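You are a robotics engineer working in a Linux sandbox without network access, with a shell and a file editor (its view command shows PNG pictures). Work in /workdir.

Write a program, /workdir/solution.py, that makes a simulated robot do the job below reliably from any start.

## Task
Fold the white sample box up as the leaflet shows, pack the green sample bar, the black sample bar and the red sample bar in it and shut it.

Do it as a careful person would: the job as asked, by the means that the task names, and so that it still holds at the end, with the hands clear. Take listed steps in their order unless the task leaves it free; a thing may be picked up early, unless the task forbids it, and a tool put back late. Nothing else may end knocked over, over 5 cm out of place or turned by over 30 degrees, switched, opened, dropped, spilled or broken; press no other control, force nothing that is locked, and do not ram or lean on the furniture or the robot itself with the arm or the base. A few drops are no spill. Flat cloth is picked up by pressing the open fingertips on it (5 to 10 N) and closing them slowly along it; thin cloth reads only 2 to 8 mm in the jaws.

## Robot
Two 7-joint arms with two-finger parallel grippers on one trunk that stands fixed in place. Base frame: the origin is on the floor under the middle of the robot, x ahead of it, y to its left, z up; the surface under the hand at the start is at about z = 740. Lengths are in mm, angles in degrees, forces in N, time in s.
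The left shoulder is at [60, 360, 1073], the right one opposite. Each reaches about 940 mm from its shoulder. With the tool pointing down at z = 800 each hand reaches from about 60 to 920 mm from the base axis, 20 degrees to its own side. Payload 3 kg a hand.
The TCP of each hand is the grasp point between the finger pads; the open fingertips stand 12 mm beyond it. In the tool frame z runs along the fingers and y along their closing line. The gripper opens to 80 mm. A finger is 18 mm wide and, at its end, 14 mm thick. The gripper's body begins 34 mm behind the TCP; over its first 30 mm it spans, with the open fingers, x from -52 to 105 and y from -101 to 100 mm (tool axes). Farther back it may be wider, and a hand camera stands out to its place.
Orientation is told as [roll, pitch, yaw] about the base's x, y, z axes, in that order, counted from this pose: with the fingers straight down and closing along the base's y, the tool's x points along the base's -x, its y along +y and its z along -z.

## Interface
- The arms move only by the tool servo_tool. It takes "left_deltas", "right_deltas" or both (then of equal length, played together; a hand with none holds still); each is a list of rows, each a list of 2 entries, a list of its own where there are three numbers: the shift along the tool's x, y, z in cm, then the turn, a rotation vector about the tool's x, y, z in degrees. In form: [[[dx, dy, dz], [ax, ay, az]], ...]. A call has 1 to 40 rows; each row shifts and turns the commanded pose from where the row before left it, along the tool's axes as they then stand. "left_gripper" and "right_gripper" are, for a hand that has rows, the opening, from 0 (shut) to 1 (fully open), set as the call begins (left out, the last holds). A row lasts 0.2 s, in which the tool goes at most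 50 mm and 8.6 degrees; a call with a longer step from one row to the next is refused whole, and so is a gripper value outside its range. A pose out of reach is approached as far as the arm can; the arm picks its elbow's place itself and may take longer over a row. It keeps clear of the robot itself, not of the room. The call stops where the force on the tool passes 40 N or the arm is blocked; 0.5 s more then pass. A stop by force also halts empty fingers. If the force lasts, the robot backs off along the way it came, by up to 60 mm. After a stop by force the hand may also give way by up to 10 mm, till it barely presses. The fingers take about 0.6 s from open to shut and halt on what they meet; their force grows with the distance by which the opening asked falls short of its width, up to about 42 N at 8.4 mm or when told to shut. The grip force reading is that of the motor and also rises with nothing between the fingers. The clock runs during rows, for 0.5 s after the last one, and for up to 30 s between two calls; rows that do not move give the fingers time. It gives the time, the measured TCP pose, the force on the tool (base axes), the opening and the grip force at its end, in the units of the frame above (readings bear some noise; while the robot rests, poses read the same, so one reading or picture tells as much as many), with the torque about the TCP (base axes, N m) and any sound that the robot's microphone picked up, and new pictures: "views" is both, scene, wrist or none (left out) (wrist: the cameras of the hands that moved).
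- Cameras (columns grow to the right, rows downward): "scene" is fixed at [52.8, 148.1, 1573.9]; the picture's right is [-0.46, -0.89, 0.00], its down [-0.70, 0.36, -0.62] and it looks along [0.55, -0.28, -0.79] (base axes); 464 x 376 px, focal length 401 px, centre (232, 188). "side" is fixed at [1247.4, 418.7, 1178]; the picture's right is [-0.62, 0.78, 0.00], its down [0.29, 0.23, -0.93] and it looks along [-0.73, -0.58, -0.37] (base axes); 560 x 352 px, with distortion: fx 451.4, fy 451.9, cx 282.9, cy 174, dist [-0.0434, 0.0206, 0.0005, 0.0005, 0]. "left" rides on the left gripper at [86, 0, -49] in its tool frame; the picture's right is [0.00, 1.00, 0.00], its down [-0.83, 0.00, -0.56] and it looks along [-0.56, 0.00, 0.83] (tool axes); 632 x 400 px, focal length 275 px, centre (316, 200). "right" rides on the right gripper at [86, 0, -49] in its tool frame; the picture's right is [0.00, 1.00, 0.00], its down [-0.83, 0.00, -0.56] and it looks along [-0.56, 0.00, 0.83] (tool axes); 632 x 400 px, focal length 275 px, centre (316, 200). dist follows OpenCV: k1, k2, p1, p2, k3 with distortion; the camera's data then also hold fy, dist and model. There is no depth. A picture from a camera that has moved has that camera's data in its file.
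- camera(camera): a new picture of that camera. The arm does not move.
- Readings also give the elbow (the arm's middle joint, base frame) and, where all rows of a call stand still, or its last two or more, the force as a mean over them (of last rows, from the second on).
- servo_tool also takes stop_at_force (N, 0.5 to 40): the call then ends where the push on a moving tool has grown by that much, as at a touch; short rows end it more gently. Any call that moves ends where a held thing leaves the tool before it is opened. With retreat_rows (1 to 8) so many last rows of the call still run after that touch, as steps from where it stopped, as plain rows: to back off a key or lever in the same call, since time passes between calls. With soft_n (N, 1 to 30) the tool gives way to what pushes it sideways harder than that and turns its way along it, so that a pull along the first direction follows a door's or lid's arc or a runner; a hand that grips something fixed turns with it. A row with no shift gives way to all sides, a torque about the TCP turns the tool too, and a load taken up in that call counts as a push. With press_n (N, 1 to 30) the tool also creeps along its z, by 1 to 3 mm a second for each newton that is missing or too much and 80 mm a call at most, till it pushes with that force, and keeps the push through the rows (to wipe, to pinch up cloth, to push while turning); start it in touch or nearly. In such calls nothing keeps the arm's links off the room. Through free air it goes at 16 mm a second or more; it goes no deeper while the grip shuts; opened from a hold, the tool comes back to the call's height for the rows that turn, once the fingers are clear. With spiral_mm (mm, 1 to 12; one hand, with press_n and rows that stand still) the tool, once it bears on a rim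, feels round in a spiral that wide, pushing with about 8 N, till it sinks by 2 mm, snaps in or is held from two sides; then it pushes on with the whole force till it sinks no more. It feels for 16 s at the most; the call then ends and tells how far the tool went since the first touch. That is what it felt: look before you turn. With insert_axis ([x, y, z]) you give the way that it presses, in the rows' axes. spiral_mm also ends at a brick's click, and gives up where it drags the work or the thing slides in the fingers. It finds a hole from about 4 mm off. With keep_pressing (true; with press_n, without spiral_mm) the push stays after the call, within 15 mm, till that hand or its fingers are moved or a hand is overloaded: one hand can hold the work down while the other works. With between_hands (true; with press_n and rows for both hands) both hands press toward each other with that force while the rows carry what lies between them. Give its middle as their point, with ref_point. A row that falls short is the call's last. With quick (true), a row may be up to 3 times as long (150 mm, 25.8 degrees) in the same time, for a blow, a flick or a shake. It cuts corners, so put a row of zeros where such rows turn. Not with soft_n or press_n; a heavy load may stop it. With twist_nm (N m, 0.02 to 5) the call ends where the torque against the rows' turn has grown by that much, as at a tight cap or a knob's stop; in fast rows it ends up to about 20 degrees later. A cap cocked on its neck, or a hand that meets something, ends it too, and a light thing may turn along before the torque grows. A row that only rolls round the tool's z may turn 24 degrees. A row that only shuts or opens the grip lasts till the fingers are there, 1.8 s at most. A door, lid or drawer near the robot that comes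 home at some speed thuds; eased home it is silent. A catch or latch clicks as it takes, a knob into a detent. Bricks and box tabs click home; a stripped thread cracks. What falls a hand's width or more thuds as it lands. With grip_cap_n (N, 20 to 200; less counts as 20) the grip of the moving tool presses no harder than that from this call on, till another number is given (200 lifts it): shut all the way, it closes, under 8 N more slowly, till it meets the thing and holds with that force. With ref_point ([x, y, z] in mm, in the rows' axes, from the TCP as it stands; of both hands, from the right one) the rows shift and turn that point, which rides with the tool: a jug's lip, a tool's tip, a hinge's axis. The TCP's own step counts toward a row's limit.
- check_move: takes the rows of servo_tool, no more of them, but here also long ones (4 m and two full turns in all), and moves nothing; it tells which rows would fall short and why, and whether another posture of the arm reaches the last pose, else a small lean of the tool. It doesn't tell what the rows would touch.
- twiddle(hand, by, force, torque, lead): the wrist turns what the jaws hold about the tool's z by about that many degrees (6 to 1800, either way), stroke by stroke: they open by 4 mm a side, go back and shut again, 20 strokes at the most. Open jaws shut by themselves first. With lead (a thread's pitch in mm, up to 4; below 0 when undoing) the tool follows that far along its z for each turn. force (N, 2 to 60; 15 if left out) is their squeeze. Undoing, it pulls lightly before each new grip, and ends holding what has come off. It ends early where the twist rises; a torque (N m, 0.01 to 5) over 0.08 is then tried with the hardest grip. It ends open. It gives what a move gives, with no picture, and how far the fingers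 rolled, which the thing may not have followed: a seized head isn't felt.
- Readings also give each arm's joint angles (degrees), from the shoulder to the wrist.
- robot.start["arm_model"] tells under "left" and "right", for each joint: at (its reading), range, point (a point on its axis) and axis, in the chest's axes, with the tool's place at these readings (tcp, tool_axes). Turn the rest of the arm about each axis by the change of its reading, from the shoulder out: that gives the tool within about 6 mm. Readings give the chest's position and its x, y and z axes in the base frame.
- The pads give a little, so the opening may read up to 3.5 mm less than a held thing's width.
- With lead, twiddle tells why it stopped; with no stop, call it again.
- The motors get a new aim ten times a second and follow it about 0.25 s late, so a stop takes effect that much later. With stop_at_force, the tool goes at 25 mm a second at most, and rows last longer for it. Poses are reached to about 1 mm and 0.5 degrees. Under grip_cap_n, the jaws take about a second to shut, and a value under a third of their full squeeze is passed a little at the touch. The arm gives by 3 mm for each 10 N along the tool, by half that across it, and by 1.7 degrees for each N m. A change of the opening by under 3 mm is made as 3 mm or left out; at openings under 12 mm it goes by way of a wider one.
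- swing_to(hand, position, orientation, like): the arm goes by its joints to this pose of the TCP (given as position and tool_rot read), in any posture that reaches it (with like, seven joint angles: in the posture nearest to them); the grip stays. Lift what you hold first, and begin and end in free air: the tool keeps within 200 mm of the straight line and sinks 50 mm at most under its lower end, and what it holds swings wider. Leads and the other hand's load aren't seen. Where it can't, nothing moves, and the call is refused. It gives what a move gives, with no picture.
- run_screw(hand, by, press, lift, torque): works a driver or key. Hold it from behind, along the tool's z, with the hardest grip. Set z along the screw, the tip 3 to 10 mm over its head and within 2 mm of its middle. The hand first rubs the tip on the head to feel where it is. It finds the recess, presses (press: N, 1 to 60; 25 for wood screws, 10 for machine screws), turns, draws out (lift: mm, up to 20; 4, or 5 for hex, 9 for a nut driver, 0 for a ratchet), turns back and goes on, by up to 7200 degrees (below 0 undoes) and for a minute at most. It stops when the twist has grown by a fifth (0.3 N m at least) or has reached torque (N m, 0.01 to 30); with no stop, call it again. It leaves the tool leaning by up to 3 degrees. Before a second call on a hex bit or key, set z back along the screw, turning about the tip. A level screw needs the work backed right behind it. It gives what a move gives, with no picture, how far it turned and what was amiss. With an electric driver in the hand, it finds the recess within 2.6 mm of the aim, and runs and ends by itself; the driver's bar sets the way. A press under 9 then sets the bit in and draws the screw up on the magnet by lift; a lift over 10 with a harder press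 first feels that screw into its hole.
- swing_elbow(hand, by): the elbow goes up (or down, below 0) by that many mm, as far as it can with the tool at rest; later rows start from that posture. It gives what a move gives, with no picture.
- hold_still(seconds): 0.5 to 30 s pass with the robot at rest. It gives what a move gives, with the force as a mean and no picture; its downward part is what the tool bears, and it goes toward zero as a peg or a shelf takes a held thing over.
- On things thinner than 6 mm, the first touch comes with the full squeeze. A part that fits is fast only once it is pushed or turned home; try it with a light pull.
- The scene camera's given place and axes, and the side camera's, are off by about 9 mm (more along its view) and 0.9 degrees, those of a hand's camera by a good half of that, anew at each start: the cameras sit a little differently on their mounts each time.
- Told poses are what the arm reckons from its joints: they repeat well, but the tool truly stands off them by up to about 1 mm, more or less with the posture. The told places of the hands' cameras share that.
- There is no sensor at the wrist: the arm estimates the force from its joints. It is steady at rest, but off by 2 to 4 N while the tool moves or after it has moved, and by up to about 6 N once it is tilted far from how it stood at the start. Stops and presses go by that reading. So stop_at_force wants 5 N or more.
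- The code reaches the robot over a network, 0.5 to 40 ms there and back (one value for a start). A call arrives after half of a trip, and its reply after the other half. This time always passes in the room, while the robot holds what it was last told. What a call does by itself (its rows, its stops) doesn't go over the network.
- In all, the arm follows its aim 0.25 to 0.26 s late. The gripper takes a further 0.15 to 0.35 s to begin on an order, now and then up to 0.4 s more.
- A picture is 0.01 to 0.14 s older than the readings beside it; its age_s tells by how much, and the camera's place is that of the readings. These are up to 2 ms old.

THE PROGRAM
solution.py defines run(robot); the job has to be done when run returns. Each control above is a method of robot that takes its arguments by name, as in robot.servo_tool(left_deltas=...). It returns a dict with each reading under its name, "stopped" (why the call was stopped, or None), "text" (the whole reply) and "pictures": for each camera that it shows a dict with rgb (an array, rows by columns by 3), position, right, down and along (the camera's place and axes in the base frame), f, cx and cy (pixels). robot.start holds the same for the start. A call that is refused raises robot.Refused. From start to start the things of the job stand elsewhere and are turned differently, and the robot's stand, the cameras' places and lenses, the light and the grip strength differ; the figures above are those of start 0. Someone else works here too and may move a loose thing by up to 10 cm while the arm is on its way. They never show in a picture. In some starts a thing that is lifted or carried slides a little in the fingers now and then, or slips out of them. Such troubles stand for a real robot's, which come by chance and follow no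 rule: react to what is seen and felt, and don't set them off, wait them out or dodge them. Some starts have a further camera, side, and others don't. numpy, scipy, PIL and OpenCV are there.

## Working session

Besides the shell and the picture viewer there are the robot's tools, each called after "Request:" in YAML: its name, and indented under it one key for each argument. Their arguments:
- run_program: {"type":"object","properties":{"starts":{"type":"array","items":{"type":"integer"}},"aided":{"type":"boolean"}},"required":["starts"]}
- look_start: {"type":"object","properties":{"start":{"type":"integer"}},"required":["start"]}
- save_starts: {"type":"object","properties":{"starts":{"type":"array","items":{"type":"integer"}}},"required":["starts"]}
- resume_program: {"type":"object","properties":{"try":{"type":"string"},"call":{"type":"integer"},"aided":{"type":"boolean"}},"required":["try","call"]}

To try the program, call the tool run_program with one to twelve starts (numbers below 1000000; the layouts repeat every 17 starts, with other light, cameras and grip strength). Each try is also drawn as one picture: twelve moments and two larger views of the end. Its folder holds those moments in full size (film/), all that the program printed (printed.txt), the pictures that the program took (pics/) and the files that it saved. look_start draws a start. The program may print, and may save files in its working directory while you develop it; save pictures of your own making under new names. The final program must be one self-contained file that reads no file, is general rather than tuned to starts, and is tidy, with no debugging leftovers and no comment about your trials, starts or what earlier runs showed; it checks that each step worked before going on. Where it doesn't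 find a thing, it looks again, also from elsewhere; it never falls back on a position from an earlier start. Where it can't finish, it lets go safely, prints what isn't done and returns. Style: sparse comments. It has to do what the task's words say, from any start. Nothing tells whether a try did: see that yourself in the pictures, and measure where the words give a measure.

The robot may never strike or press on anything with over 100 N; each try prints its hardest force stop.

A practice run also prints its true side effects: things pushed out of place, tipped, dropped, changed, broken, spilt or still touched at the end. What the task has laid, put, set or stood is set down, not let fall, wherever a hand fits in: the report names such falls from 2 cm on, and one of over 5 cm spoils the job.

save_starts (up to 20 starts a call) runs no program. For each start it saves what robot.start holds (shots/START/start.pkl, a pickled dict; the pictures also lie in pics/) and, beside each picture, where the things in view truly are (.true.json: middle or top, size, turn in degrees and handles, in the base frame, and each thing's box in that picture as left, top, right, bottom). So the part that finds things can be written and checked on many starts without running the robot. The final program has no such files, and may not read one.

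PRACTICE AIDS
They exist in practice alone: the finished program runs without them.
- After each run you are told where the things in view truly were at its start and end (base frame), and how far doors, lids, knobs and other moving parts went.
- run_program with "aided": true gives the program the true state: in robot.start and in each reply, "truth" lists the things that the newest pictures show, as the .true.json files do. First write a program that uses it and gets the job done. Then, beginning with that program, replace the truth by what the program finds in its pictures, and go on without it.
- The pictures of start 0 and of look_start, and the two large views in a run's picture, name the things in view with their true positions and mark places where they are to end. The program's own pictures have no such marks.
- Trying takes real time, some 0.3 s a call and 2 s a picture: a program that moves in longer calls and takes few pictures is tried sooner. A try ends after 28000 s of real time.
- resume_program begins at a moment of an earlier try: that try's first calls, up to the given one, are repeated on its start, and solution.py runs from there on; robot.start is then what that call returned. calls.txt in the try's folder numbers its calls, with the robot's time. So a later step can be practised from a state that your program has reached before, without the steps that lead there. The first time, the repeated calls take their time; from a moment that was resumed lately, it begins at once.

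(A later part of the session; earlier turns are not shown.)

```bash
cd /workdir && cat src/c_job.py
```

```text
def on_lid(back, lid, r, depth=0.0):
    """(u, z) of the point r along the lid and `depth` inside it, at these two hinge angles."""
    (c0, s0), (c1, s1) = cs(back), cs(back + lid)
    return -BASE_U - WALL * c0 - r * c1 + depth * s1, CARD / 2 + WALL * s0 + r * s1 + depth * c1


def ramp(*keys, n=6):
    """Rows of values running evenly from each key to the next."""
    keys = np.array(keys, float)
    return [a + (b - a) * (k + 1) / n for a, b in zip(keys, keys[1:]) for k in range(n)]


def gap_to(points, frame, half):
    """Distance of points on the table from a rectangle; below 0 inside it."""
    d = np.abs((points - frame.xy) @ frame.axes[:2, :2]) - half
    return np.linalg.norm(np.maximum(d, 0), axis=-1) + np.minimum(d.max(-1), 0)


def outline(frame, half):
    ring = [(a, b) for a in np.linspace(-1, 1, 7) for b in np.linspace(-1, 1, 7) if 1 in (abs(a), abs(b))]
    return frame.xy + (np.array(ring) * half) @ frame.axes[:2, :2].T


class Job:
    def __init__(self, robot):
        self.arms = Arms(robot)
        self.eyes = Eyes(robot)
        self.box = None
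        self.seen = dict.fromkeys(HINGES, 0.0)
        self.angle = dict(self.seen)
        self.mishaps = []
        self.bars = {}
        self.crowded = set()
        self.leaflets = []
        self.left_edge = self.near_edge = None
        self.pictures = []
        self.locked = False
        self.doing, self.attempt = 'finding the box', 0

    # Looking

    def view(self, frame, u, v, z, yaw=90):
        """Pictures from both hands, held side by side over the frame."""
        arms = self.arms
        arms.move({h: [arms.raised(h, 110), frame.pose((u, v * h, z), rz(-yaw * h))] for h in HANDS}, rest=1)
        for h in HANDS:
            arms.straighten(h)
        arms.sync()
        return [self.eyes.picture(h) for h in HANDS]

    def overview(self, x=520):
        return self.view(Frame(x, -90), 0, 205, 380)

    def survey(self):
        self.arms.move({h: [self.arms.raised(h, 380)] for h in HANDS}, grip=0)
        for x in (520, 580, 460):
            pictures = self.overview(x)
            self.box = self.eyes.find_box(pictures, self.angle, grid(range(380, 780, 20), range(-400, 200, 20)), range(-90, 91, 8))
            over = Frame(520, self.box.xy[1])
            pictures += self.view(over, 120, 150, 330, 180) + self.view(over, -120, 150, 330, 0)
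            self.box = self.eyes.calibrate(pictures, self.box)
            self.left_edge, self.near_edge = self.eyes.table_edges(pictures)
            if self.box is not None and self.left_edge is not None:
                self.scan_bars()
                return
        raise Stuck('the flat box was not found')

    def look(self):
        """Finds the box and reads its hinge angles. A lowered lid or a surprise gets a second view."""
        loose = [part for part in HINGES if not (self.locked and part in LOCKED)]
        packed = [bar for bar in self.bars.values() if self.in_box(bar)]
        likely = [self.angle, self.seen] + [{**self.seen, **change} for change in self.mishaps]
        self.pictures, self.mishaps = [], []
        for attempt in range(4):
            u, z = ((-50, 280), (50, 380))[attempt % 2]
            new = self.view(Frame(*self.box.xy), u, 135, z) if attempt < 2 else self.overview(440 + 40 * attempt)
            self.pictures = self.pictures[-2:] + new
            if attempt == 0 and self.angle['lid'] > 50:
                continue
            found = self.eyes.read_box(self.pictures, self.box, likely, loose, packed)
            if found and (attempt or differ(found[1], self.angle) < 20):
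                self.box, self.seen = found
                self.angle = dict(self.seen)
                return
        raise Stuck('the box is lost from sight')

    def note_bars(self, pictures):
        places = grid(range(350, 1050, 6), range(-560, self.left_edge, 6))
        for name in SLOTS:
            bar = self.eyes.find_bar(pictures, name, places, self.bars.get(name))
            if bar is not None:
                self.bars[name] = bar
            elif name in self.bars and self.in_box(self.bars[name]):
                del self.bars[name]

    def scan_bars(self, x=660):
        pictures = self.view(Frame(x, self.left_edge - 230), 0, 150, 380, 0)
        self.note_bars(pictures)
        return pictures

    # Steps

    def work(self):
        self.survey()
        self.look()
        for s in HANDS:
            self.step('folding up a side', lambda: self.angle['side', s] > 62, lambda: self.fold_side(s), self.first_place)
        for f in (-1, 1):
            for s in HANDS:
                self.step('turning in an ear', lambda: self.angle['ear', s, f] > 62, lambda: self.fold_ear(s, f),
                          self.first_place)
        self.step('rolling over the front wall', self.is_locked, self.fold_front, self.front_place)
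        self.locked = True
        self.angle.update(LOCKED)
        for s in HANDS:
            self.step('creasing a back ear', lambda: self.angle['ear', s, -1] > 85, lambda: self.tuck_ear(s), self.lid_place)
        self.step('folding up the flap', lambda: self.angle['flap'] > 85, self.fold_flap, self.lid_place)
        for s in HANDS:
            self.step('folding up a wing', lambda: self.angle['wing', s] > 38, lambda: self.fold_wing(s), self.lid_place)
        self.step('raising the back wall', lambda: self.angle['back'] > 28, self.raise_back, self.last_place)
        self.leaflets = self.eyes.find_leaflets(self.scan_bars())
        self.look()
        for name in SLOTS:
            self.step(f'packing the {name} bar', lambda: self.packed(name), lambda: self.pack(name), self.last_place, 10)
        self.step('shutting the lid', self.is_shut, self.shut, self.last_place)

    def step(self, name, done, act, place, tries=6):
        """Repeats an action, with the box at its place, till a look shows that it has worked."""
        self.doing, self.attempt, moves = name, 0, 0
        while not done():
            if self.attempt == tries or moves == 8:
                raise Stuck('it did not work after several tries')
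            try:
                if self.astray(place()):
                    moves += 1
                    (self.shift if self.locked else self.drag)(place())
                else:
                    self.attempt += 1
                    act()
            except (Blocked, self.arms.robot.Refused) as why:
                print(f'{name}: {why}')
                self.let_go()
            self.look()

    def let_go(self):
        arms = self.arms
        for h in HANDS:
            try:
                width = float(arms.read(h, 'grip_width'))
                if width > 1:
                    arms.grip(h, min(width + 10, 80))
                if arms.tip(h)[2] < TABLE + 200:
                    arms.go(h, shifted(arms.aim[h], -50 * arms.aim[h][1][:, 2]), step=10)
                    arms.go(h, arms.raised(h, 200), step=25)
            except (Blocked, arms.robot.Refused):
                arms.sync()

    # Where the box is worked on: at the table's left edge, far from the leaflet and short of the bars

    def place(self, x, room):
        nearest = min((outline(bar, BAR[:2] / 2)[:, 0].min() for bar in self.bars.values()
                       if gap_to(bar.xy, self.box, (BASE_U, BASE_V)) > 0), default=np.inf)
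        return Frame(np.clip(nearest - room, x - 40, x), self.left_edge - 92)

    def first_place(self):
        return self.place(500, 210)

    def front_place(self):
        return self.first_place() if self.angle['front'] < 12 else self.box

    def lid_place(self):
        # The flap's edge must lie well on the table or well beyond it, for a finger to catch it.
        length = BASE_U + WALL + LID + FLAP
        on, off = self.near_edge + length + 36, self.near_edge + length - 18
        return self.place(max(on, 575) if on < 600 else min(off, 575), 115)

    def last_place(self):
        return Frame(545, self.left_edge - 92)

    def astray(self, place):
        return np.linalg.norm(self.box.xy - place.xy) > 11 or abs(self.box.yaw - place.yaw) > 3.5

    def slide_box(self, place, poses):
        """Moves the hands that hold the box as one with it; `poses` gives them for a box frame."""
        n = int(max(np.linalg.norm(place.xy - self.box.xy) / 12, abs(wrap(place.yaw - self.box.yaw)) / 2.5)) + 1
        rows = [poses(self.box.toward(place, (k + 1) / n)) for k in range(n)]
        self.arms.move({h: [row[h] for row in rows] for h in rows[0]}, rest=2)
        self.box = place

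    def drag(self, place):
        """Slides the blank under two fingertips, one behind the other."""
        def strain(spots):
            cost = 0
            for box in (self.box, place):
                at = {h: box.world((*spots[h], 0))[:2] for h in HANDS}
                far = np.array([np.linalg.norm(at[h] - shoulder(h)) for h in HANDS])
                cost += (3 * np.maximum(far - 760, 0) + 0.3 * np.maximum(470 - far, 0)).sum()
                cost += max(at[-1][1] - at[1][1], 0) + sum(max(self.near_edge + 30 - x, 0) * 3 for x, _ in at.values())
            return cost

        def poses(box, z):
            return {h: box.pose((*spots[h], z), sideways(h, 10)) for h in HANDS}

        arms = self.arms
        spots = min(({f: (u, 12 * f + 8), -f: (u - 225, 8 - 12 * f)} for f in HANDS for u in (30, 110)), key=strain)
        arms.move({h: [pose] for h, pose in poses(self.box, 70).items()}, grip=0)
        arms.move({h: [pose] for h, pose in poses(self.box, 9).items()}, guard=12)
        if arms.lean(dict.fromkeys(HANDS, -UP), 10, 7, 16) is None:
            raise Blocked('no card under the fingers')
        held = {h: (self.box.local(p), self.box.axes.T @ axes) for h, (p, axes) in arms.aim.items()}
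        self.slide_box(place, lambda box: {h: (box.world(p), box.axes @ axes) for h, (p, axes) in held.items()})

    def pinch_front(self, h, v=0, lean=0):
        def pose(box, z=18):
            return box.pose((BASE_U - 3.2, v, z), sideways(h, lean))

        self.arms.go(h, pose(self.box, 100), pose(self.box, 58), grip=34, step=30)
        self.arms.go(h, pose(self.box), guard=12)
        if not 5 < self.arms.grip(h, 0, 5) < 16:
            raise Blocked('the front wall is not between the fingers')
        return pose

    def unpinch(self, h, pose):
        self.arms.grip(h, 34, 3)
        self.arms.go(h, pose(self.box, 110), grip=34, step=25)

    def shift(self, place):
        h = 1 if self.box.xy[1] > 0 else -1
        pose = self.pinch_front(h)
        self.slide_box(place, lambda box: {h: pose(box)})
        self.unpinch(h, pose)

    # Folding

    def hold_down(self, h, u, v, turn, force, other):
        """Pins the card with shut fingers while the other hand waits at the pose `other`."""
        arms = self.arms
        z = CARD - min((turn @ DOWN @ vec(x, y, 0))[2] for x in (-7, 7) for y in (-13, 13))
        arms.move({h: [self.box.pose((u, v + 25 * h, 105), turn)], -h: [other]}, grip=0)
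        arms.go(h, self.box.pose((u, v, 60), turn), self.box.pose((u, v, z + 5), turn), guard=14)
        if arms.lean({h: -UP}, force + 2 * min(self.attempt - 1, 2), 10, 26) is None:
            raise Blocked('no card under the fingers')

    def lift_edge(self, h, hinge, heading, length, turn, angle, holder):
        """Catches a panel's free edge with the outside of the shut fingers.

        Returns a function that gives the hand's pose for the panel's angle.
        """
        arms, out = self.arms, rz(heading)[:, 0]

        def pose(a, r, lift=0):
            c, s = cs(a)
            return self.box.pose(vec(*hinge, CARD / 2) + out * (r * c + 14) + UP * (r * s - 2 * max(c, 0) + lift), turn)

        def beside(lift):
            return shifted(pose(angle, length - 10, lift), self.box.axes @ out * (10 * cs(angle)[0] + 6))

        self.hold_down(-h, *holder, beside(95))
        arms.go(h, beside(45))
        arms.go(h, beside(5), guard=12)
        free = arms.read(h, 'ft_force')[2]
        arms.go(h, beside(-0.7), step=0.8, rest=1)
        # A finger that slides on the table under load judders, so it is eased off again.
        arms.go(h, beside(np.clip((arms.read(h, 'ft_force')[2] - free) / 3, 0, 3) - 0.7))
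        # An arm that pulls toward its body rises a little, so that push is aimed downward.
        inward = -self.box.axes @ out - 0.17 * max(out[0], 0) * UP
        gone = arms.lean({h: inward}, 12 + 2 * min(self.attempt, 4), 7, 24 if angle < 15 else 16)
        if gone is None and angle < 15:
            raise Blocked('the edge was missed')
        first = length + 6 - gone if angle < 15 else length - 10
        return lambda a: pose(a, np.interp(a, (25, 60), (first, length - 10)))

    def start_angle(self, part):
        return self.angle[part] if self.angle[part] > 6 else 0

    def fold_over(self, h, part, hinge, length, holder, top, hold):
        angle = self.start_angle(part)
        pose = self.lift_edge(h, hinge, 90 * h, length, np.eye(3), angle, holder)
        self.arms.go(h, *[pose(a) for a in np.linspace(angle, top, int((top - angle) / 5) + 2)[1:]], rest=2)
        if hold:
            self.arms.wait(hold)
        away = shifted(pose(0.45 * top), self.box.axes @ vec(0, 22 * h, 8))
        self.arms.go(h, *[pose(a) for a in np.linspace(top, 0.55 * top, 6)], away, shifted(away, 70 * UP))
        self.angle[part] = 0.56 * top

    def fold_side(self, s):
        # Card springs back to under 0.6 of its deepest fold, so creases are overbent and held.
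        self.fold_over(s, ('side', s), (35, s * (BASE_V - 0.5)), WALL, (-35, -s * 41, sideways(-s, 12), 22), 136, 5)

    def lid_holder(self, h, u, v, yaw, roll, lean):
        return u, -h * v, rz(-h * yaw) @ ry(-roll) @ sideways(h, lean), 22

    def fold_wing(self, s):
        # The wings are left springy: their rubbing on the sides is what keeps the lid shut.
        self.fold_over(s, ('wing', s), (-205, s * LID_V), WING, self.lid_holder(-s, -167, -43, 38, -12, 19),
                       92 + 6 * self.attempt, 0)

    def fold_flap(self):
        arms, angle, top = self.arms, self.start_angle('flap'), 172
        hinge, out, r = vec(-BASE_U - WALL - LID, 15, CARD / 2), vec(-1, 0, 0), FLAP - 10

        def spun(t):
            c, s = cs(t)
            return self.box.pose(hinge + out * (2 + 14 * c + 8 * s) + UP * (r - 4), ry(-t / 9) @ rz(t - 90))

        def over(a):
            c, s = cs(a)
            return self.box.pose(hinge + (r - 2) * (out * c + UP * s) + 9 * (out * s - UP * c), ry(-10), (0, 0, 3))

        pose = self.lift_edge(1, hinge[:2], 180, FLAP, rz(-90), angle, self.lid_holder(-1, -170, -42, 47, 13, 21))
        arms.go(1, *[pose(a) for a in np.linspace(angle, 85, 18)[1:]], *[spun(t) for t in range(0, 91, 15)],
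                *[over(a) for a in np.linspace(95, top, 16)], rest=2)
        arms.wait(5)
        arms.go(1, *[over(a) for a in np.linspace(top, 90, 7)], shifted(over(90), 80 * UP))
        self.angle['flap'] = 0.58 * top

    def fold_ear(self, s, f):
< truncated lines 320-382 >
...LOCKED)
        self.seat_tabs()

    def lift_front(self, edge, holder):
        """Raises the wall by its free edge; the leading finger carries that over till the trailing one meets the wall."""
        arms, at = self.arms, self.at_front
        start = bearing(edge) if bearing(edge) > 6 else 0
        self.lift_edge(1, (BASE_U, 15), 0, np.linalg.norm(edge), sideways(1), start, holder)
        lift = [(cs(a), 82 - max(0, a - 25) * 0.2) for a in np.arange(start + 2, 72, 2.5)]
        arms.go(1, *[at(BASE_U + r * c, CARD / 2 + r * s - 2 * c, 0, -14) for (c, s), r in lift])
        arms.go(1, at(86, 70, 5, -33), grip=38, rest=3)
        arms.go(1, *[at(*key, -33) for key in ((65, 70, 15), (50, 66, 22), (38, 59, 25), (31, 54, 25))], guard=25)

    def right_front(self, edge, holder):
        """Stands a half rolled wall up from outside, with all of it between the open fingers."""
        def pose(a, gap=0, width=80):
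            (c, s), off = cs(a), 3 + gap
            return self.at_front(BASE_U + 36 * c + off * s, max(CARD / 2 + 36 * s - off * c, 21),
                                 np.interp(a, (60, 90), (35, 43)), width / 2)

        arms, start = self.arms, min(self.angle['front'], 80)
        entry = pose(start, 9)
        self.hold_down(-1, *holder, shifted(entry, 90 * UP))
        arms.go(1, shifted(entry, 55 * UP + self.box.axes @ vec(25, 0, 0)), grip=80, rest=3)
        arms.go(1, entry, guard=12)
        arms.go(1, *[pose(a) for a in np.linspace(start, 90, 12)], guard=25)
        for width in (68, 56, 44):
            arms.go(1, pose(90, 0, width), grip=width, rest=3, guard=25)

    def seat_tabs(self):
        """Rocks the squeezed double wall till the tabs enter their slots, then presses till they click."""
        arms, at = self.arms, self.at_front
        arms.go(1, at(73.5, 12), grip=30, rest=2)
        if not 7 < arms.grip(1, 0, 6) < 15:
            raise Blocked('the double wall is not between the fingers')
        arms.go(1, at(73.5, 6), at(73.5, 5, -8 - 3 * min(self.attempt - 1, 2)), at(73.5, 5), step=2, rest=2)
        arms.go(1, at(73.5, 10), grip=34, rest=3)
        arms.go(1, at(73.5, 60), at(62, 90), step=25)
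        arms.grip(1, 0, 3)
        for v in (0, 40, -65):
            if arms.clicks < 2:
                above = shifted(at(62, 52), self.box.axes @ vec(0, v, 0))
                arms.go(1, shifted(above, 10 * UP), above, guard=15)
                arms.lean({1: -UP}, 31, 8, 26, lambda: arms.clicks >= 2)
                arms.go(1, shifted(above, 10 * UP))

    # The lid

    def on_wing(self, s, back, lid, v, depth, lean, tilt=0):
        """Shut fingers with the inner edge of their tips at v, `depth` inside the lid's plane."""
        u, z = on_lid(back, lid, 108, depth)
        return self.box.pose((u, s * v, z), ry(tilt) @ sideways(s, lean), (-9, 0, 12))

    def behind_wing(self, s, back, lid, v, lean, out=0):
        """Fingertips against the outside of a wing that flares from the lid."""
        c, n = cs(min(self.angle['wing', s], 62))
        depth = ((v - LID_V) * n - CARD / 2) / c - 14 * cs(back + lid)[1]
        return self.on_wing(s, back, lid, v + out, depth, lean)

    def raise_back(self):
        arms, start = self.arms, max(self.angle['back'] - 8, 0)
        entry = self.behind_wing(1, start, 0, 106, 40, 35)
        arms.go(1, shifted(entry, 130 * UP), grip=0)
        held = self.pinch_front(-1, -55, 20)
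        arms.go(1, entry, step=25)
        keys = (start, 0, 106, 40), (start + 20, 0, 103, 40), (60, 3, 102, 38), (92, 12, 102, 35)
        arms.go(1, *[self.behind_wing(1, *key) for key in [keys[0]] + ramp(*keys, n=8)], step=10, rest=2)
        arms.wait(5)
        away = self.behind_wing(1, 35, 0, 102, 38, 45)
        arms.go(1, *[self.behind_wing(1, *key) for key in ramp(keys[-1], (35, 0, 102, 38), n=10)], away,
                shifted(away, 130 * UP))
        self.unpinch(-1, held)
        self.angle['back'] = 48

    def is_shut(self):
        return self.angle['back'] > 82 and self.angle['lid'] > 85 and min(self.angle['wing', s] for s in HANDS) > 60

    def shut(self):
        if self.angle['back'] < 78 or self.angle['lid'] < 60:
            self.lower_lid()
        else:
            self.press_lid()

    def lower_lid(self):
        """Takes the lid by its wings, squeezes them square and leads them in between the sides."""
        arms, back, lid = self.arms, self.angle['back'] - 8, self.angle['lid']
        entry = {s: self.behind_wing(s, back, lid, 104, 38, 38) for s in HANDS}
        arms.move({s: [shifted(entry[s], 90 * UP), entry[s]] for s in HANDS}, grip=0, step=25)
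        keys = (back, lid, 104, 38), (90, 10, 107, 30)
        arms.move({s: [self.behind_wing(s, *key) for key in [keys[0]] + ramp(*keys, n=16)] for s in HANDS}, step=10)
        arms.move({s: [self.on_wing(s, 90, 10, 94, 2, 30)] for s in HANDS}, step=3)
        squeeze = arms.lean({s: self.box.axes @ vec(0, -s, 0) for s in HANDS}, 8, 2, 12)
        if squeeze is None:
            raise Blocked('the lid is not between the fingers')
        keys = ramp((10, 0), (35, 22), (55, 30), (76, 30))
        arms.move({s: [self.on_wing(s, 90, a, 94 - squeeze, 2, 30, tilt) for a, tilt in keys] for s in HANDS}, rest=2)
        away = {s: self.on_wing(s, 90, 76, 118, 2, 30, 30) for s in HANDS}
        arms.move({s: [away[s]] for s in HANDS}, step=5)
        arms.move({s: [shifted(away[s], 110 * UP)] for s in HANDS}, step=25)
        self.angle.update(back=90, lid=76)
        self.angle.update({('wing', s): 88 for s in HANDS})

    def press_lid(self):
        arms, h = self.arms, 1 if self.box.xy[1] > 0 else -1
        u, z = on_lid(self.angle['back'], self.angle['lid'], 115, -CARD)
        arms.go(h, self.box.pose((u, 0, z + 70), rz(0)), self.box.pose((u, 0, z + 22), rz(0)), grip=0, step=30)
        arms.go(h, self.box.pose((42, 0, 39), rz(0)), feel=12)
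        arms.wait(2)
        arms.go(h, arms.raised(h, 70), step=8)
        self.angle['lid'] = 90

    # The bars

    def in_box(self, bar):
        corners = (outline(bar, BAR[:2] / 2) - self.box.xy) @ self.box.axes[:2, :2]
        return bar.level and bool((np.abs(corners) < (60, 84)).all())

    def packed(self, name):
        self.note_bars(self.pictures)
        bar = self.bars.get(name)
        if bar is None or not self.in_box(bar):
            return False
        v = self.box.local(bar.origin)[1]
        return SLOTS[name] == 0 or (v / SLOTS[name] > 0.88 and abs(wrap(bar.yaw - self.box.yaw, 180)) < 12)

    def room_for(self, name, bar):
        """The least gap between the open fingers round a bar and the other bars and the walls."""
        tips, shanks = outline(bar, (10, 42)), outline(bar, (11, 50))
        gaps = [gap_to(tips, other, BAR[:2] / 2).min() for key, other in self.bars.items() if key != name]
        walls = gap_to(shanks, self.box, (BASE_U, BASE_V))
        return min(gaps + [-walls.max() - 3 if gap_to(bar.xy, self.box, (BASE_U, BASE_V)) < 0 else walls.min() - 8])

    def nearer_hand(self, xy):
        h = min(HANDS, key=lambda h: np.linalg.norm(xy - shoulder(h)))
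        return h, np.linalg.norm(xy - shoulder(h))

    def clearance(self, pose):
        """How far the hand's body keeps from the leaflets and from what lies on the table, up to 25 mm."""
        points = pose[0] + HAND @ pose[1].T
        gaps = [25, points[:, 2].min() - TABLE - 10]
        for leaflet in self.leaflets:
            x, y, z = (leaflet.local(points) @ rx(-60)).T
            gaps.append(np.linalg.norm(np.maximum([np.abs(x) - 211, -y - 302, z], 0), axis=0).min())
        return min(gaps)

    def grasp(self, h, bar):
        """The hand's turn, in the bar's frame, for gripping it across its width."""
        yaw = -h * bar.yaw + h * bearing(bar.xy - shoulder(h))
        turns = [(rz(half), wrap(yaw + half - 70) + 70) for half in (0, 180)]
        return max(((turn, self.clearance(bar.pose((0, 0, 6), turn)) - abs(at - 110) / 40) for turn, at in turns if -75 < at < 212),
                   key=lambda option: option[1])

    def pack(self, name):
        for x in (660, 540, 740):
            if name not in self.bars:
                self.scan_bars(x)
        if name not in self.bars:
            raise Blocked('the bar is not to be seen')
        bar = self.bars[name]
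        h, distance = self.nearer_hand(bar.xy)
        outer = [self.box.local(self.bars[key].origin)[1] for key in SLOTS if SLOTS[key] and key in self.bars]
        near_box = gap_to(bar.xy, self.box, (BASE_U, BASE_V)) < 0
        if SLOTS[name] == 0 and len(outer) == 2 and min(map(abs, outer)) < 56 and not near_box:
            self.spread(h, np.mean(outer))
        elif bar.level and (distance > REACH or name in self.crowded or self.room_for(name, bar) < 2
                            or self.grasp(h, bar)[1] < 12):
            self.slide_bar(h, name)
        else:
            self.carry_bar(h, name)

    def stand_by(self, h):
        return Frame(*self.box.xy).pose((-30, 250 * h, 330), sideways(h))

    def hover(self, h, name, pose):
        """Moves over a bar and looks again, as it may have been moved. Returns the bar and the picture."""
        arms, before = self.arms, self.bars.pop(name)
        arms.move({h: [arms.raised(h, 200), shifted(pose, 70 * UP), pose], -h: [self.stand_by(-h)]}, rest=1)
        picture = self.eyes.picture(h)
        bar = self.eyes.find_bar([picture], name, before.xy + grid(around(0, 120, 5), around(0, 120, 5)), before)
        if bar is None:
            raise Blocked('the bar is no longer there')
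        self.bars[name] = bar
        if np.linalg.norm(bar.xy - before.xy) > 12 or abs(wrap(bar.yaw - before.yaw)) > 12:
            raise Blocked('the bar has moved')
        return bar, picture

    def slide_bar(self, h, name):
        """Draws a bar to a spot where it can be gripped, with a fingertip on its top."""
        def pose(xy, z, twist=0, lean=0):
            d = xy - shoulder(h)
            tilt = np.clip((np.linalg.norm(d) - 755) / 2.8, 0, 42)
            return ROOM.pose((*xy, z + 9), rz(bearing(d)) @ rx(-lean) @ ry(-tilt) @ rz(h * (twist - 180)), (0, 0, 3))

        def stance(places):
            return max(grid((0, -25, 25, 50, 75), (0, 10, 20)),
                       key=lambda how: min(self.clearance(pose(xy, top, *how)) for xy in places) - np.abs(how) @ (0.03, 0.2))

        arms, bar = self.arms, self.bars[name]
        top = bar.z + BAR[2]
        arms.grip(h, 0, 0)
        bar, picture = self.hover(h, name, pose(bar.xy + (shoulder(h) - bar.xy) * 0.03, 120, *stance([bar.xy])))
        by = self.free_spot(name, bar, picture) - bar.xy
        way = bar.xy + by * (4 / np.linalg.norm(by) + np.linspace(0, 1, int(np.linalg.norm(by) / 8) + 2)[:, None])
        how = stance(way)
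        arms.go(h, pose(way[0], top + 100, *how), pose(way[0], top + 30, *how), step=25)
        arms.go(h, pose(way[0], top + 8, *how), guard=12)
        if not arms.go(h, pose(way[0], top - 8, *how), step=2, feel=6):
            raise Blocked('no bar under the finger')
        z = (arms.aim[h][0] + arms.aim[h][1][:, 2] * 3)[2] - TABLE - 9 - 2
        self.bars[name] = Bar(*(bar.xy + by), bar.yaw, bar.z)
        self.crowded.discard(name)
        arms.go(h, *[pose(xy, z, *how) for xy in way], rest=1)

    def free_spot(self, name, bar, picture):
        """The nearest spot within reach that has room for the hand and a clear way to it."""
        others = [other for key, other in self.bars.items() if key != name]
        inside = gap_to(bar.xy, self.box, (BASE_U, BASE_V)) < 0
        clutter = (1 - picture.wood) * ~picture.cover([bar.world(HALO)]) * (not inside)
        best, least = None, np.inf
        for by in grid(range(-220, 61, 10), range(-120, 121, 10)):
            there = Bar(*(bar.xy + by), bar.yaw, bar.z)
            h, distance = self.nearer_hand(there.xy)
            if distance > REACH - 18 or np.linalg.norm(by) < (35 if name in self.crowded else 10):
                continue
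            way = np.vstack([outline(bar, BAR[:2] / 2 + 2) + by * t for t in np.linspace(0.2, 1, 5)])
            swept = np.vstack([way, outline(there, (10, 42))])
            rub = (sum(max(0, 2 - gap_to(way, other, BAR[:2] / 2).min()) for other in others)
                   + picture.pick(clutter, picture.project(np.c_[swept, np.full(len(swept), TABLE + 4)])).sum() / 2
                   + max(0, way[:, 1].max() + 5 - self.left_edge) * (not inside))
            tight = max(0, 8 - self.room_for(name, there)) + max(0, 20 - self.grasp(h, there)[1])
            cost = np.linalg.norm(by) + 10 * rub + 30 * tight
            if cost < least:
                best, least = there.xy, cost
        if best is None:
            raise Stuck('the bar is out of reach')
        return best

    def spread(self, h, v):
        """Pushes the two outer bars apart by opening the fingers between them."""
        def pose(v, z):
            return self.box.pose((-3, v, z), rz(-180 * h))

        arms = self.arms
        arms.move({h: [shifted(pose(v, 200), self.box.axes @ vec(60, 0, 0)), pose(v, 30)], -h: [self.stand_by(-h)]}, grip=0)
        arms.go(h, pose(v, 8), guard=10)
        arms.go(h, pose(0, 8), step=4)
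        arms.grip(h, 52, 5)
        arms.go(h, pose(0, 70), shifted(pose(0, 200), self.box.axes @ vec(60, 0, 0)), grip=44, step=25)

    def carry_bar(self, h, name):
        def over(z):
            return bar.pose((0, 0, z), turn)

        def slot(z):
            return self.box.pose((-3, SLOTS[name], z), rz(-180 * h))

        arms, bar = self.arms, self.bars[name]
        turn, _ = self.grasp(h, bar)
        arms.grip(h, 54, 0)
        bar, _ = self.hover(h, name, over(110))
        arms.go(h, over(55))
        self.crowded.add(name)
        arms.go(h, over(6), guard=12)
        self.crowded.discard(name)
        if not 34 < arms.grip(h, 0, 5) < 44:
            raise Blocked('the bar is not between the fingers')
        del self.bars[name]
        high = 60 if bar.level else 85
        lifted = shifted(over(6), UP * (high - 6 - bar.z))
        try:
            arms.go(h, lifted, slot(high), slot(32), step=25, carry=True)
            arms.go(h, slot(5), feel=7, carry=True)
            if arms.tip(h)[2] > TABLE + 20:
                raise Blocked('something lies in the bar\'s place')
        except Blocked:
            if 34 < arms.read(h, 'grip_width') < 44 and arms.grip(h, 0) > 34:
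                arms.go(h, arms.raised(h, high), lifted, shifted(over(6), 20 * UP), step=20)
                arms.go(h, over(2), feel=7)
            raise
        arms.grip(h, 47)
        self.bars[name] = Bar(*slot(0)[0][:2], self.box.yaw, CARD)
        arms.go(h, slot(70), shifted(slot(200), self.box.axes @ vec(60, 0, 0)), grip=47, step=25)


def run(robot):
    job = Job(robot)
    try:
        job.work()
        print('The box is folded, packed and shut.')
    except (Stuck, Blocked, robot.Refused) as why:
        job.let_go()
        print(f'Not done: {job.doing} and what follows it ({why}).')
```

```bash
cd /workdir && sed -n 315,385p src/c_job.py; cat src/z_dev.py; cat lg.sh odd.sh jl.sh sh.py
```

```text
        arms.wait(5)
        arms.go(1, *[over(a) for a in np.linspace(top, 90, 7)], shifted(over(90), 80 * UP))
        self.angle['flap'] = 0.58 * top

    def fold_ear(self, s, f):
        """Turns an ear in with the fingers loosely astride it; f is 1 at the front, -1 at the back."""
        arms, side, start = self.arms, self.angle['side', s], self.start_angle(('ear', s, f))

        def pose(a, z=27, wall=86):
            lean, (c, n), d = rx(-s * (90 - wall)), cs(a), 39 + 2 * f
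            point = vec(f * 74, s * BASE_V, CARD / 2) + lean @ vec(f * c * d, -s * n * d, z)
            return self.box.pose(point, lean @ rz(-s * f * a - (0 if f > 0 else 180 * s)))

        holder = (-200, -s * 20, sideways(-s, 8)) if f > 0 else (150, -s * 20, rz(s * 20) @ sideways(-s, 12))
        self.hold_down(-s, *holder, 12, pose(start, 110))
        arms.go(s, pose(start, 55, side), grip=26, rest=2)
        arms.go(s, pose(start, 27, side), guard=12)
        arms.go(s, pose(start), grip=6, rest=4)
        arms.go(s, *[pose(a) for a in np.arange(start + 5, 146, 5)], guard=15)
        arms.wait(5)
        arms.go(s, *[pose(a) for a in range(138, 80, -7)], pose(85, 90), grip=14)
        self.angle['ear', s, f] = 80

    def tuck_ear(self, s):
        """Overbends a back ear till it rests square and no longer stands in the back wall's way."""
        def pose(a, z=40, back=0):
            c, n = cs(a)
            return self.box.pose((-74 - 34 * c - 1.5 * n - back, s * (BASE_V - 34 * n + 1.5 * c - 9), z),
                                 sideways(s, 13), (0, 14 * s, -4))

        arms, start, top = self.arms, min(self.angle['ear', s, -1], 80), 155 + 3 * self.attempt
        arms.go(s, self.box.pose((-140, 130 * s, 150), sideways(s, 13)), grip=0)
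        held = self.pinch_front(-s, -55 * s, 20)
        arms.go(s, pose(start, 105, 8), pose(start, 70, 8), step=25)
        arms.go(s, pose(start, 40, 8), guard=12)
        arms.go(s, *[pose(a) for a in np.linspace(start, top, 14)], rest=2)
        arms.wait(4)
        arms.go(s, *[pose(a) for a in np.linspace(top, 85, 7)], pose(85, 40, 4), pose(85, 115, 4))
        self.unpinch(-s, held)
        self.angle['ear', s, -1] = 91

    def at_front(self, u, z, tilt=0, y=0):
        """Left hand astride the front wall; y picks the point across the fingertips."""
        return self.box.pose((u, 15, z), ry(tilt) @ sideways(1), (0, y, 12))

    def is_rolled(self):
        return self.angle['front'] > 78 and self.angle['top'] + self.angle['inner'] > 150

    def is_locked(self):
        return self.is_rolled() and self.arms.clicks >= (2 if self.attempt < 3 else 1)

    def fold_front(self):
        arms, at = self.arms, self.at_front
        self.mishaps = [{'front': 45, 'top': 50, 'inner': inner} for inner in (20, 60)] + [{'front': 30}]
        if self.is_rolled():
            arms.go(1, at(73.5, 100), at(73.5, 58), grip=40, step=30)
            arms.go(1, at(73.5, 12), guard=15)
        else:
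            holder = rz(-42) @ ry(-12) @ sideways(-1, 17)
            edge = folded(self.angle)[list(PANELS).index('inner'), :, 1].mean(0)[::2] - (BASE_U, CARD / 2)
            (self.lift_front if bearing(edge) < 65 else self.right_front)(edge, (-42, -13, holder, 22))
            arms.go(1, at(79, 35, 35, 22), grip=44, rest=3, guard=25)
            arms.go(-1, self.box.pose((-50, -20, 25), holder), self.box.pose((-100, -120, 110), holder))
            for z, tilt, width in ((35, 25, 40), (33, 15, 36), (31, 5, 33), (27, 0, 28), (18, 0, 26), (8, 0, 26)):
                arms.go(1, at(78.5, z, tilt, width / 2), grip=width, rest=3, guard=25)
            for tilt, width, grip in ((0, 22, 16), (6, 19, 10), (6, 15, 6), (0, 11, 4)):
                arms.go(1, at(78.5, 8, tilt, width / 2), grip=grip, rest=6, guard=25)
        self.angle.update(LOCKED)
        self.seat_tabs()

    def lift_front(self, edge, holder):

# ---- dev shim
import pickle, time, copy, builtins
def print(*a):
    t=' '.join(map(str,a)); open('log.txt','a').write(t+'\n')
    if t.startswith(('DONE','NOT DONE')): builtins.print(t[:150])
NAMES={'front':'front wall','top':'wall top','inner':'inner wall','back':'back wall','lid':'lid','flap':'lid flap'}
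SHORT={'front':'fw','top':'wt','inner':'iw','back':'bw','lid':'lid','flap':'lf'}
for s_,n_,c_ in ((1,'right','+'),(-1,'left','-')):
    NAMES.update({('side',s_):n_+' side',('wing',s_):n_+' lid wing',('ear',s_,1):n_+' front ear',('ear',s_,-1):n_+' back ear'})
    SHORT.update({('side',s_):'s'+c_,('wing',s_):'w'+c_,('ear',s_,1):'fe'+c_,('ear',s_,-1):'be'+c_})
np.set_printoptions(precision=0,suppress=True,linewidth=200)
def truebox(T,old=None):
    b=T.get('white sample box')
    if b is None: return old
    c=np.array(b['centre'][:2]); d=[]
    for a,z in (('right side','left side'),('right front ear','left front ear'),('right back ear','left back ear')):
        a,z=(T.get('white sample box '+k) for k in (a,z))
        if a and z and abs(a['now']-z['now'])<20: d.append(np.array(a['pivot'][:2])-z['pivot'][:2])
    y0=wrap(b['yaw']-90,180); yaw=bearing(np.sum(d,0))-90 if d else y0
    return Frame(*c,np.clip(yaw,y0-.5,y0+.5))
class Spy:
    def __init__(s,robot,n=0):
        s.r=robot; s.start=robot.start; s.Refused=robot.Refused; s.n=n; s.T={}; s.all={}; s.shots=[]; s.t=0; s.verbose=False
    def __getattr__(s,name):
        f=getattr(s.r,name)
        def g(**k):
            s.n+=1; r=f(**k); s.t=r.get('time',s.t)
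            if name=='camera':
                new={t['name']:t for t in r.get('truth',[])}; s.T.update(new); s.all.update(new); s.shots.append((s.n,k['camera']))
            else:
                s.T={}
                if r.get('stopped') and not (s.job.doing.startswith('packing') and 'as was asked' in r['stopped']): print('   !',s.n,r['stopped'][:70])
                if 'passed its limit' in (r.get('stopped') or ''):
                    for h in HANDS: print('     ',HANDS[h],np.array(r[HANDS[h]+'_position']),np.array(r[HANDS[h]+'_joint angles']),np.array(r[HANDS[h]+'_ft_force']),np.array(r[HANDS[h]+'_moment'])*10)
                    for c in ('scene','side'):
                        if c in s.start['pictures'] or s.verbose:
                            try: s.n+=1; s.r.camera(camera=c)
                            except s.Refused: s.n-=1
                if s.job.box is not None:
                    b=s.job.box; import traceback
                    w=[x for x in traceback.extract_stack()[:-1] if x.name not in('go','move','servo','grip','wait','<lambda>','lean','g')][-1]
                    o=''
                    for h in HANDS:
                        if 1:
                            R=Rotation.from_euler('xyz',r[HANDS[h]+'_tool_rot'],degrees=True).as_matrix()@DOWN
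                            o+=f" {HANDS[h][0].upper()}{b.local(r[HANDS[h]+'_position']+R@TIP)} F{np.array(r[HANDS[h]+'_ft_force'])@b.axes} g{r[HANDS[h]+'_grip_width']:.0f}"
                    if s.verbose>1:
                        q=s.r.camera(camera='scene'); s.n+=1; T={t['name']:t for t in q.get('truth',[])}
                        o+=' '+' '.join(f"{SHORT[p]}={T['white sample box '+NAMES[p]]['now']:.0f}" for p in WATCH if 'white sample box '+NAMES[p] in T)
                        if 'white sample box' in T: o+=f" box{b.local(T['white sample box']['centre'])[:2]}"
                    print('     >',s.n,w.name,' '.join(o.split()),*[l for l in r['text'].splitlines() if 'heard' in l])
                    open('joints.txt','a').write(repr((s.n,w.name,[list(map(float,r[HANDS[h]+'_joint angles'])) for h in HANDS]))+'\n')
            return r
        return g
def run(robot):
    state=None
    if RESUME: state=[l for l in pickle.load(open(f'/workdir/runs/{RESUME[0]}/looks.pkl','rb')) if l['call']==RESUME[1]][-1]
    spy=Spy(robot,RESUME[1] if RESUME else 0); job=spy.job=Job(spy); job.doing='survey'; job.attempt=0; E=job.eyes; looks=[]; last={}
    true_angle=dict.fromkeys(HINGES,0.0)
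    KEEP=('box','angle','seen','bars','left_edge','near_edge','locked','leaflets')
    def truth_box(pictures,box,angle,*a):
        angle=angle[0] if isinstance(angle,list) else angle
        return truebox(spy.T,box),{p:float(spy.T.get('white sample box '+NAMES[p],{'now':angle[p]})['now']) for p in HINGES}
    def truth_bar(pictures,name,*a,**k):
        t=spy.T.get(name+' sample bar')
        if t is None: print('   no truth for',name); t=spy.all.get(name+' sample bar')
        return t and Bar(*t['centre'][:2],a[1].yaw+wrap(t['yaw']+90-a[1].yaw,180),t['foot_top_z'][0]-TABLE)
    if 'box' in TRUTH: E.read_box=truth_box
    if 'bar' in TRUTH: E.find_bar=truth_bar
    elif 'truth' in robot.start:
        fb=E.find_bar
        def find_bar(pictures,name,*a,**k):
            b=fb(pictures,name,*a,**k); t=spy.T.get(name+' sample bar')
            if t:
                e=None if b is None else np.r_[b.xy-t['centre'][:2],b.z+TABLE-t['foot_top_z'][0],wrap(b.yaw-t['yaw']-90,180)]
                if (e is not None and np.abs(e).max()>3.5) or (e is None and (len(pictures)==1 or t['centre'][0]<job.box.xy[0]+170)): print('   bar error',spy.n,name,e,t['centre'],t['tilt'])
            return b
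        E.find_bar=find_bar
    look=job.look
    def look2():
        before=dict(box=(*job.box.xy,job.box.yaw),angle=dict(job.angle)); t0=time.process_time(); look(); cpu=time.process_time()-t0
        tb,ta=truth_box(None,job.box,job.angle) if spy.T else (job.box,job.angle)
        ch=' '.join(f'{SHORT[p]}={ta[p]:.0f}' for p in HINGES if abs(ta[p]-last.get(p,0))>=3)
        for p in HINGES:
            if abs(ta[p]-last.get(p,0))>=3: last[p]=ta[p]
        err=' '.join(f'{SHORT[p]}{job.angle[p]-ta[p]:+.0f}' for p in HINGES if abs(job.angle[p]-ta[p])>6)
        e=np.r_[job.box.xy-tb.xy,job.box.yaw-tb.yaw]
        if np.abs(e*[1,1,2]).max()>2.4: err+=f' box{e}'
        print(spy.n,f'{spy.t:.0f}s',job.doing.split(' ',1)[-1][-14:],job.attempt,f'({tb.xy[0]:.0f},{tb.xy[1]:.0f},{tb.yaw:.0f})',ch,'ERR '+err if err else '',f'cpu{cpu:.0f}' if cpu>8 else '')
        looks.append(dict(call=spy.n,shots=spy.shots[-len(job.pictures):],before=before,truth=dict(spy.T),doing=job.doing,cams={h:dict(copy.deepcopy(vars(c))) for h,c in E.cameras.items()},clicks=job.arms.clicks,
            state={k:dump(getattr(job,k,None)) for k in KEEP}))
        pickle.dump(looks,open('looks.pkl','wb'))
    def dump(x):
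        if isinstance(x,Bar): return ('B',*x.values)
        if isinstance(x,Frame): return ('F',*x.xy,x.yaw,x.z)
        if isinstance(x,dict): return {k:dump(v) for k,v in x.items()}
        return [dump(v) for v in x] if isinstance(x,list) else x
    def undump(x):
        if isinstance(x,tuple): return (Frame if x[0]=='F' else Bar)(*x[1:])
        if isinstance(x,dict): return {k:undump(v) for k,v in x.items()}
        return [undump(v) for v in x] if isinstance(x,list) else x
    job.look=look2
    pic=E.picture; shots=[]
    def picture(h):
        p=pic(h); shots.append((spy.n,h,job.doing,{k:v for k,v in spy.T.items() if 'bar' in k or 'leaflet' in k or k=='white sample box'})); pickle.dump(shots,open('shots.pkl','wb')); return p
    E.picture=picture
    fl=E.find_leaflets
    def find_leaflets(P):
        Eyes.log=[]; L=fl(P); l=spy.all.get('sample box leaflet'); l=l and Frame(*l['centre'][:2],l['yaw']+180); print('   leaflets',Eyes.log,l and (l.world((211,96.5,0))[:2],round(wrap(l.yaw)))); return L
    E.find_leaflets=find_leaflets
    step=job.step
    def step2(name,*a,**k):
        if any(x in name for x in STOP): raise Stuck('dev stop')
        spy.verbose=max([v for x,v in VERBOSE.items() if x in name],default=0); step(name,*a,**k)
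    job.step=step2
    if state:
        for k,v in state['state'].items(): setattr(job,k,undump(v))
        for h in HANDS: vars(E.cameras[h]).update(state['cams'][h])
        job.arms.clicks=state['clicks']; job.survey=lambda:None
        if 'front' in state['doing'] and not job.locked: job.mishaps=[{'front': 45, 'top': 50, 'inner': i} for i in (20, 60)]
    try: job.work(); print('DONE',round(spy.t))
    except (Stuck,Blocked,robot.Refused) as why: job.let_go(); print('NOT DONE',job.doing,why)
    except Exception as why:
        import traceback; print(traceback.format_exc()[-900:]); print('NOT DONE crash',repr(why))
#!/bin/bash
# lg.sh RUN [from to] : summary, or call lines
for d in /workdir/runs/$1*; do echo "== $(basename $d)"
if [ -z "$2" ]; then grep -v '^     >' $d/log.txt | cut -c1-170; else awk -v a=$2 -v b=$3 '$1==">" && $2>=a && $2<=b' $d/log.txt | cut -c7-170; fi; done
#!/bin/bash
# odd.sh RUN : anomalies only
for d in /workdir/runs/$1*; do echo "== $(basename $d)"
grep -v '^     >' $d/log.txt | awk '/^[0-9]+ [0-9]+s /{ if ($0 ~ /ERR|cpu/ || ($0 !~ / bar |the lid/ && $0 ~ / [2-9] \(/) || $0 ~ / bar [4-9] \(|the lid [3-9] \(/) print; next} {print}' | cut -c1-150; done
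#!/bin/bash
# jl.sh RUNDIR a b : calls with joints
python - "$@" <<'P'
import sys
d,a,b=sys.argv[1],int(sys.argv[2]),int(sys.argv[3]); hand=sys.argv[4] if len(sys.argv)>4 else 'LR'
J={}
for l in open(f'/workdir/runs/{d}/joints.txt'):
    n,w,q=eval(l); J[n]=q
for l in open(f'/workdir/runs/{d}/log.txt'):
    t=l.split()
    if t and t[0]=='>' and a<=int(t[1])<=b:
        s=' '.join(t[1:]); head,rest=s.split(' L[',1); L,R=rest.split(' R[',1)
        print(head,*[f'{k}[{x} q{[round(v) for v in q]}'.replace('.','').replace(',','').replace('[ ','[') for k,x,q in zip('LR',(L,R),J[int(t[1])]) if k in hand])
P
"python sh.py out cols file... : sheet of pictures (wrist pictures cut to 290 rows)"
import sys,cv2,numpy as np
out,cols,*fs=sys.argv[1:]; cols=int(cols); ims=[]
for f in fs:
    im=cv2.imread(f if f.startswith('/') else '/workdir/runs/'+f)
    if im.shape[1]==632: im=im[:290]
    ims.append(im)
H=max(i.shape[0] for i in ims); W=max(i.shape[1] for i in ims)
ims=[np.pad(i,((0,H-i.shape[0]),(0,W-i.shape[1]),(0,0))) for i in ims]; ims+=[ims[0]*0]*(-len(ims)%cols)
cv2.imwrite('/workdir/v/'+out+'.png',np.vstack([np.hstack(ims[i:i+cols]) for i in range(0,len(ims),cols)]))
```

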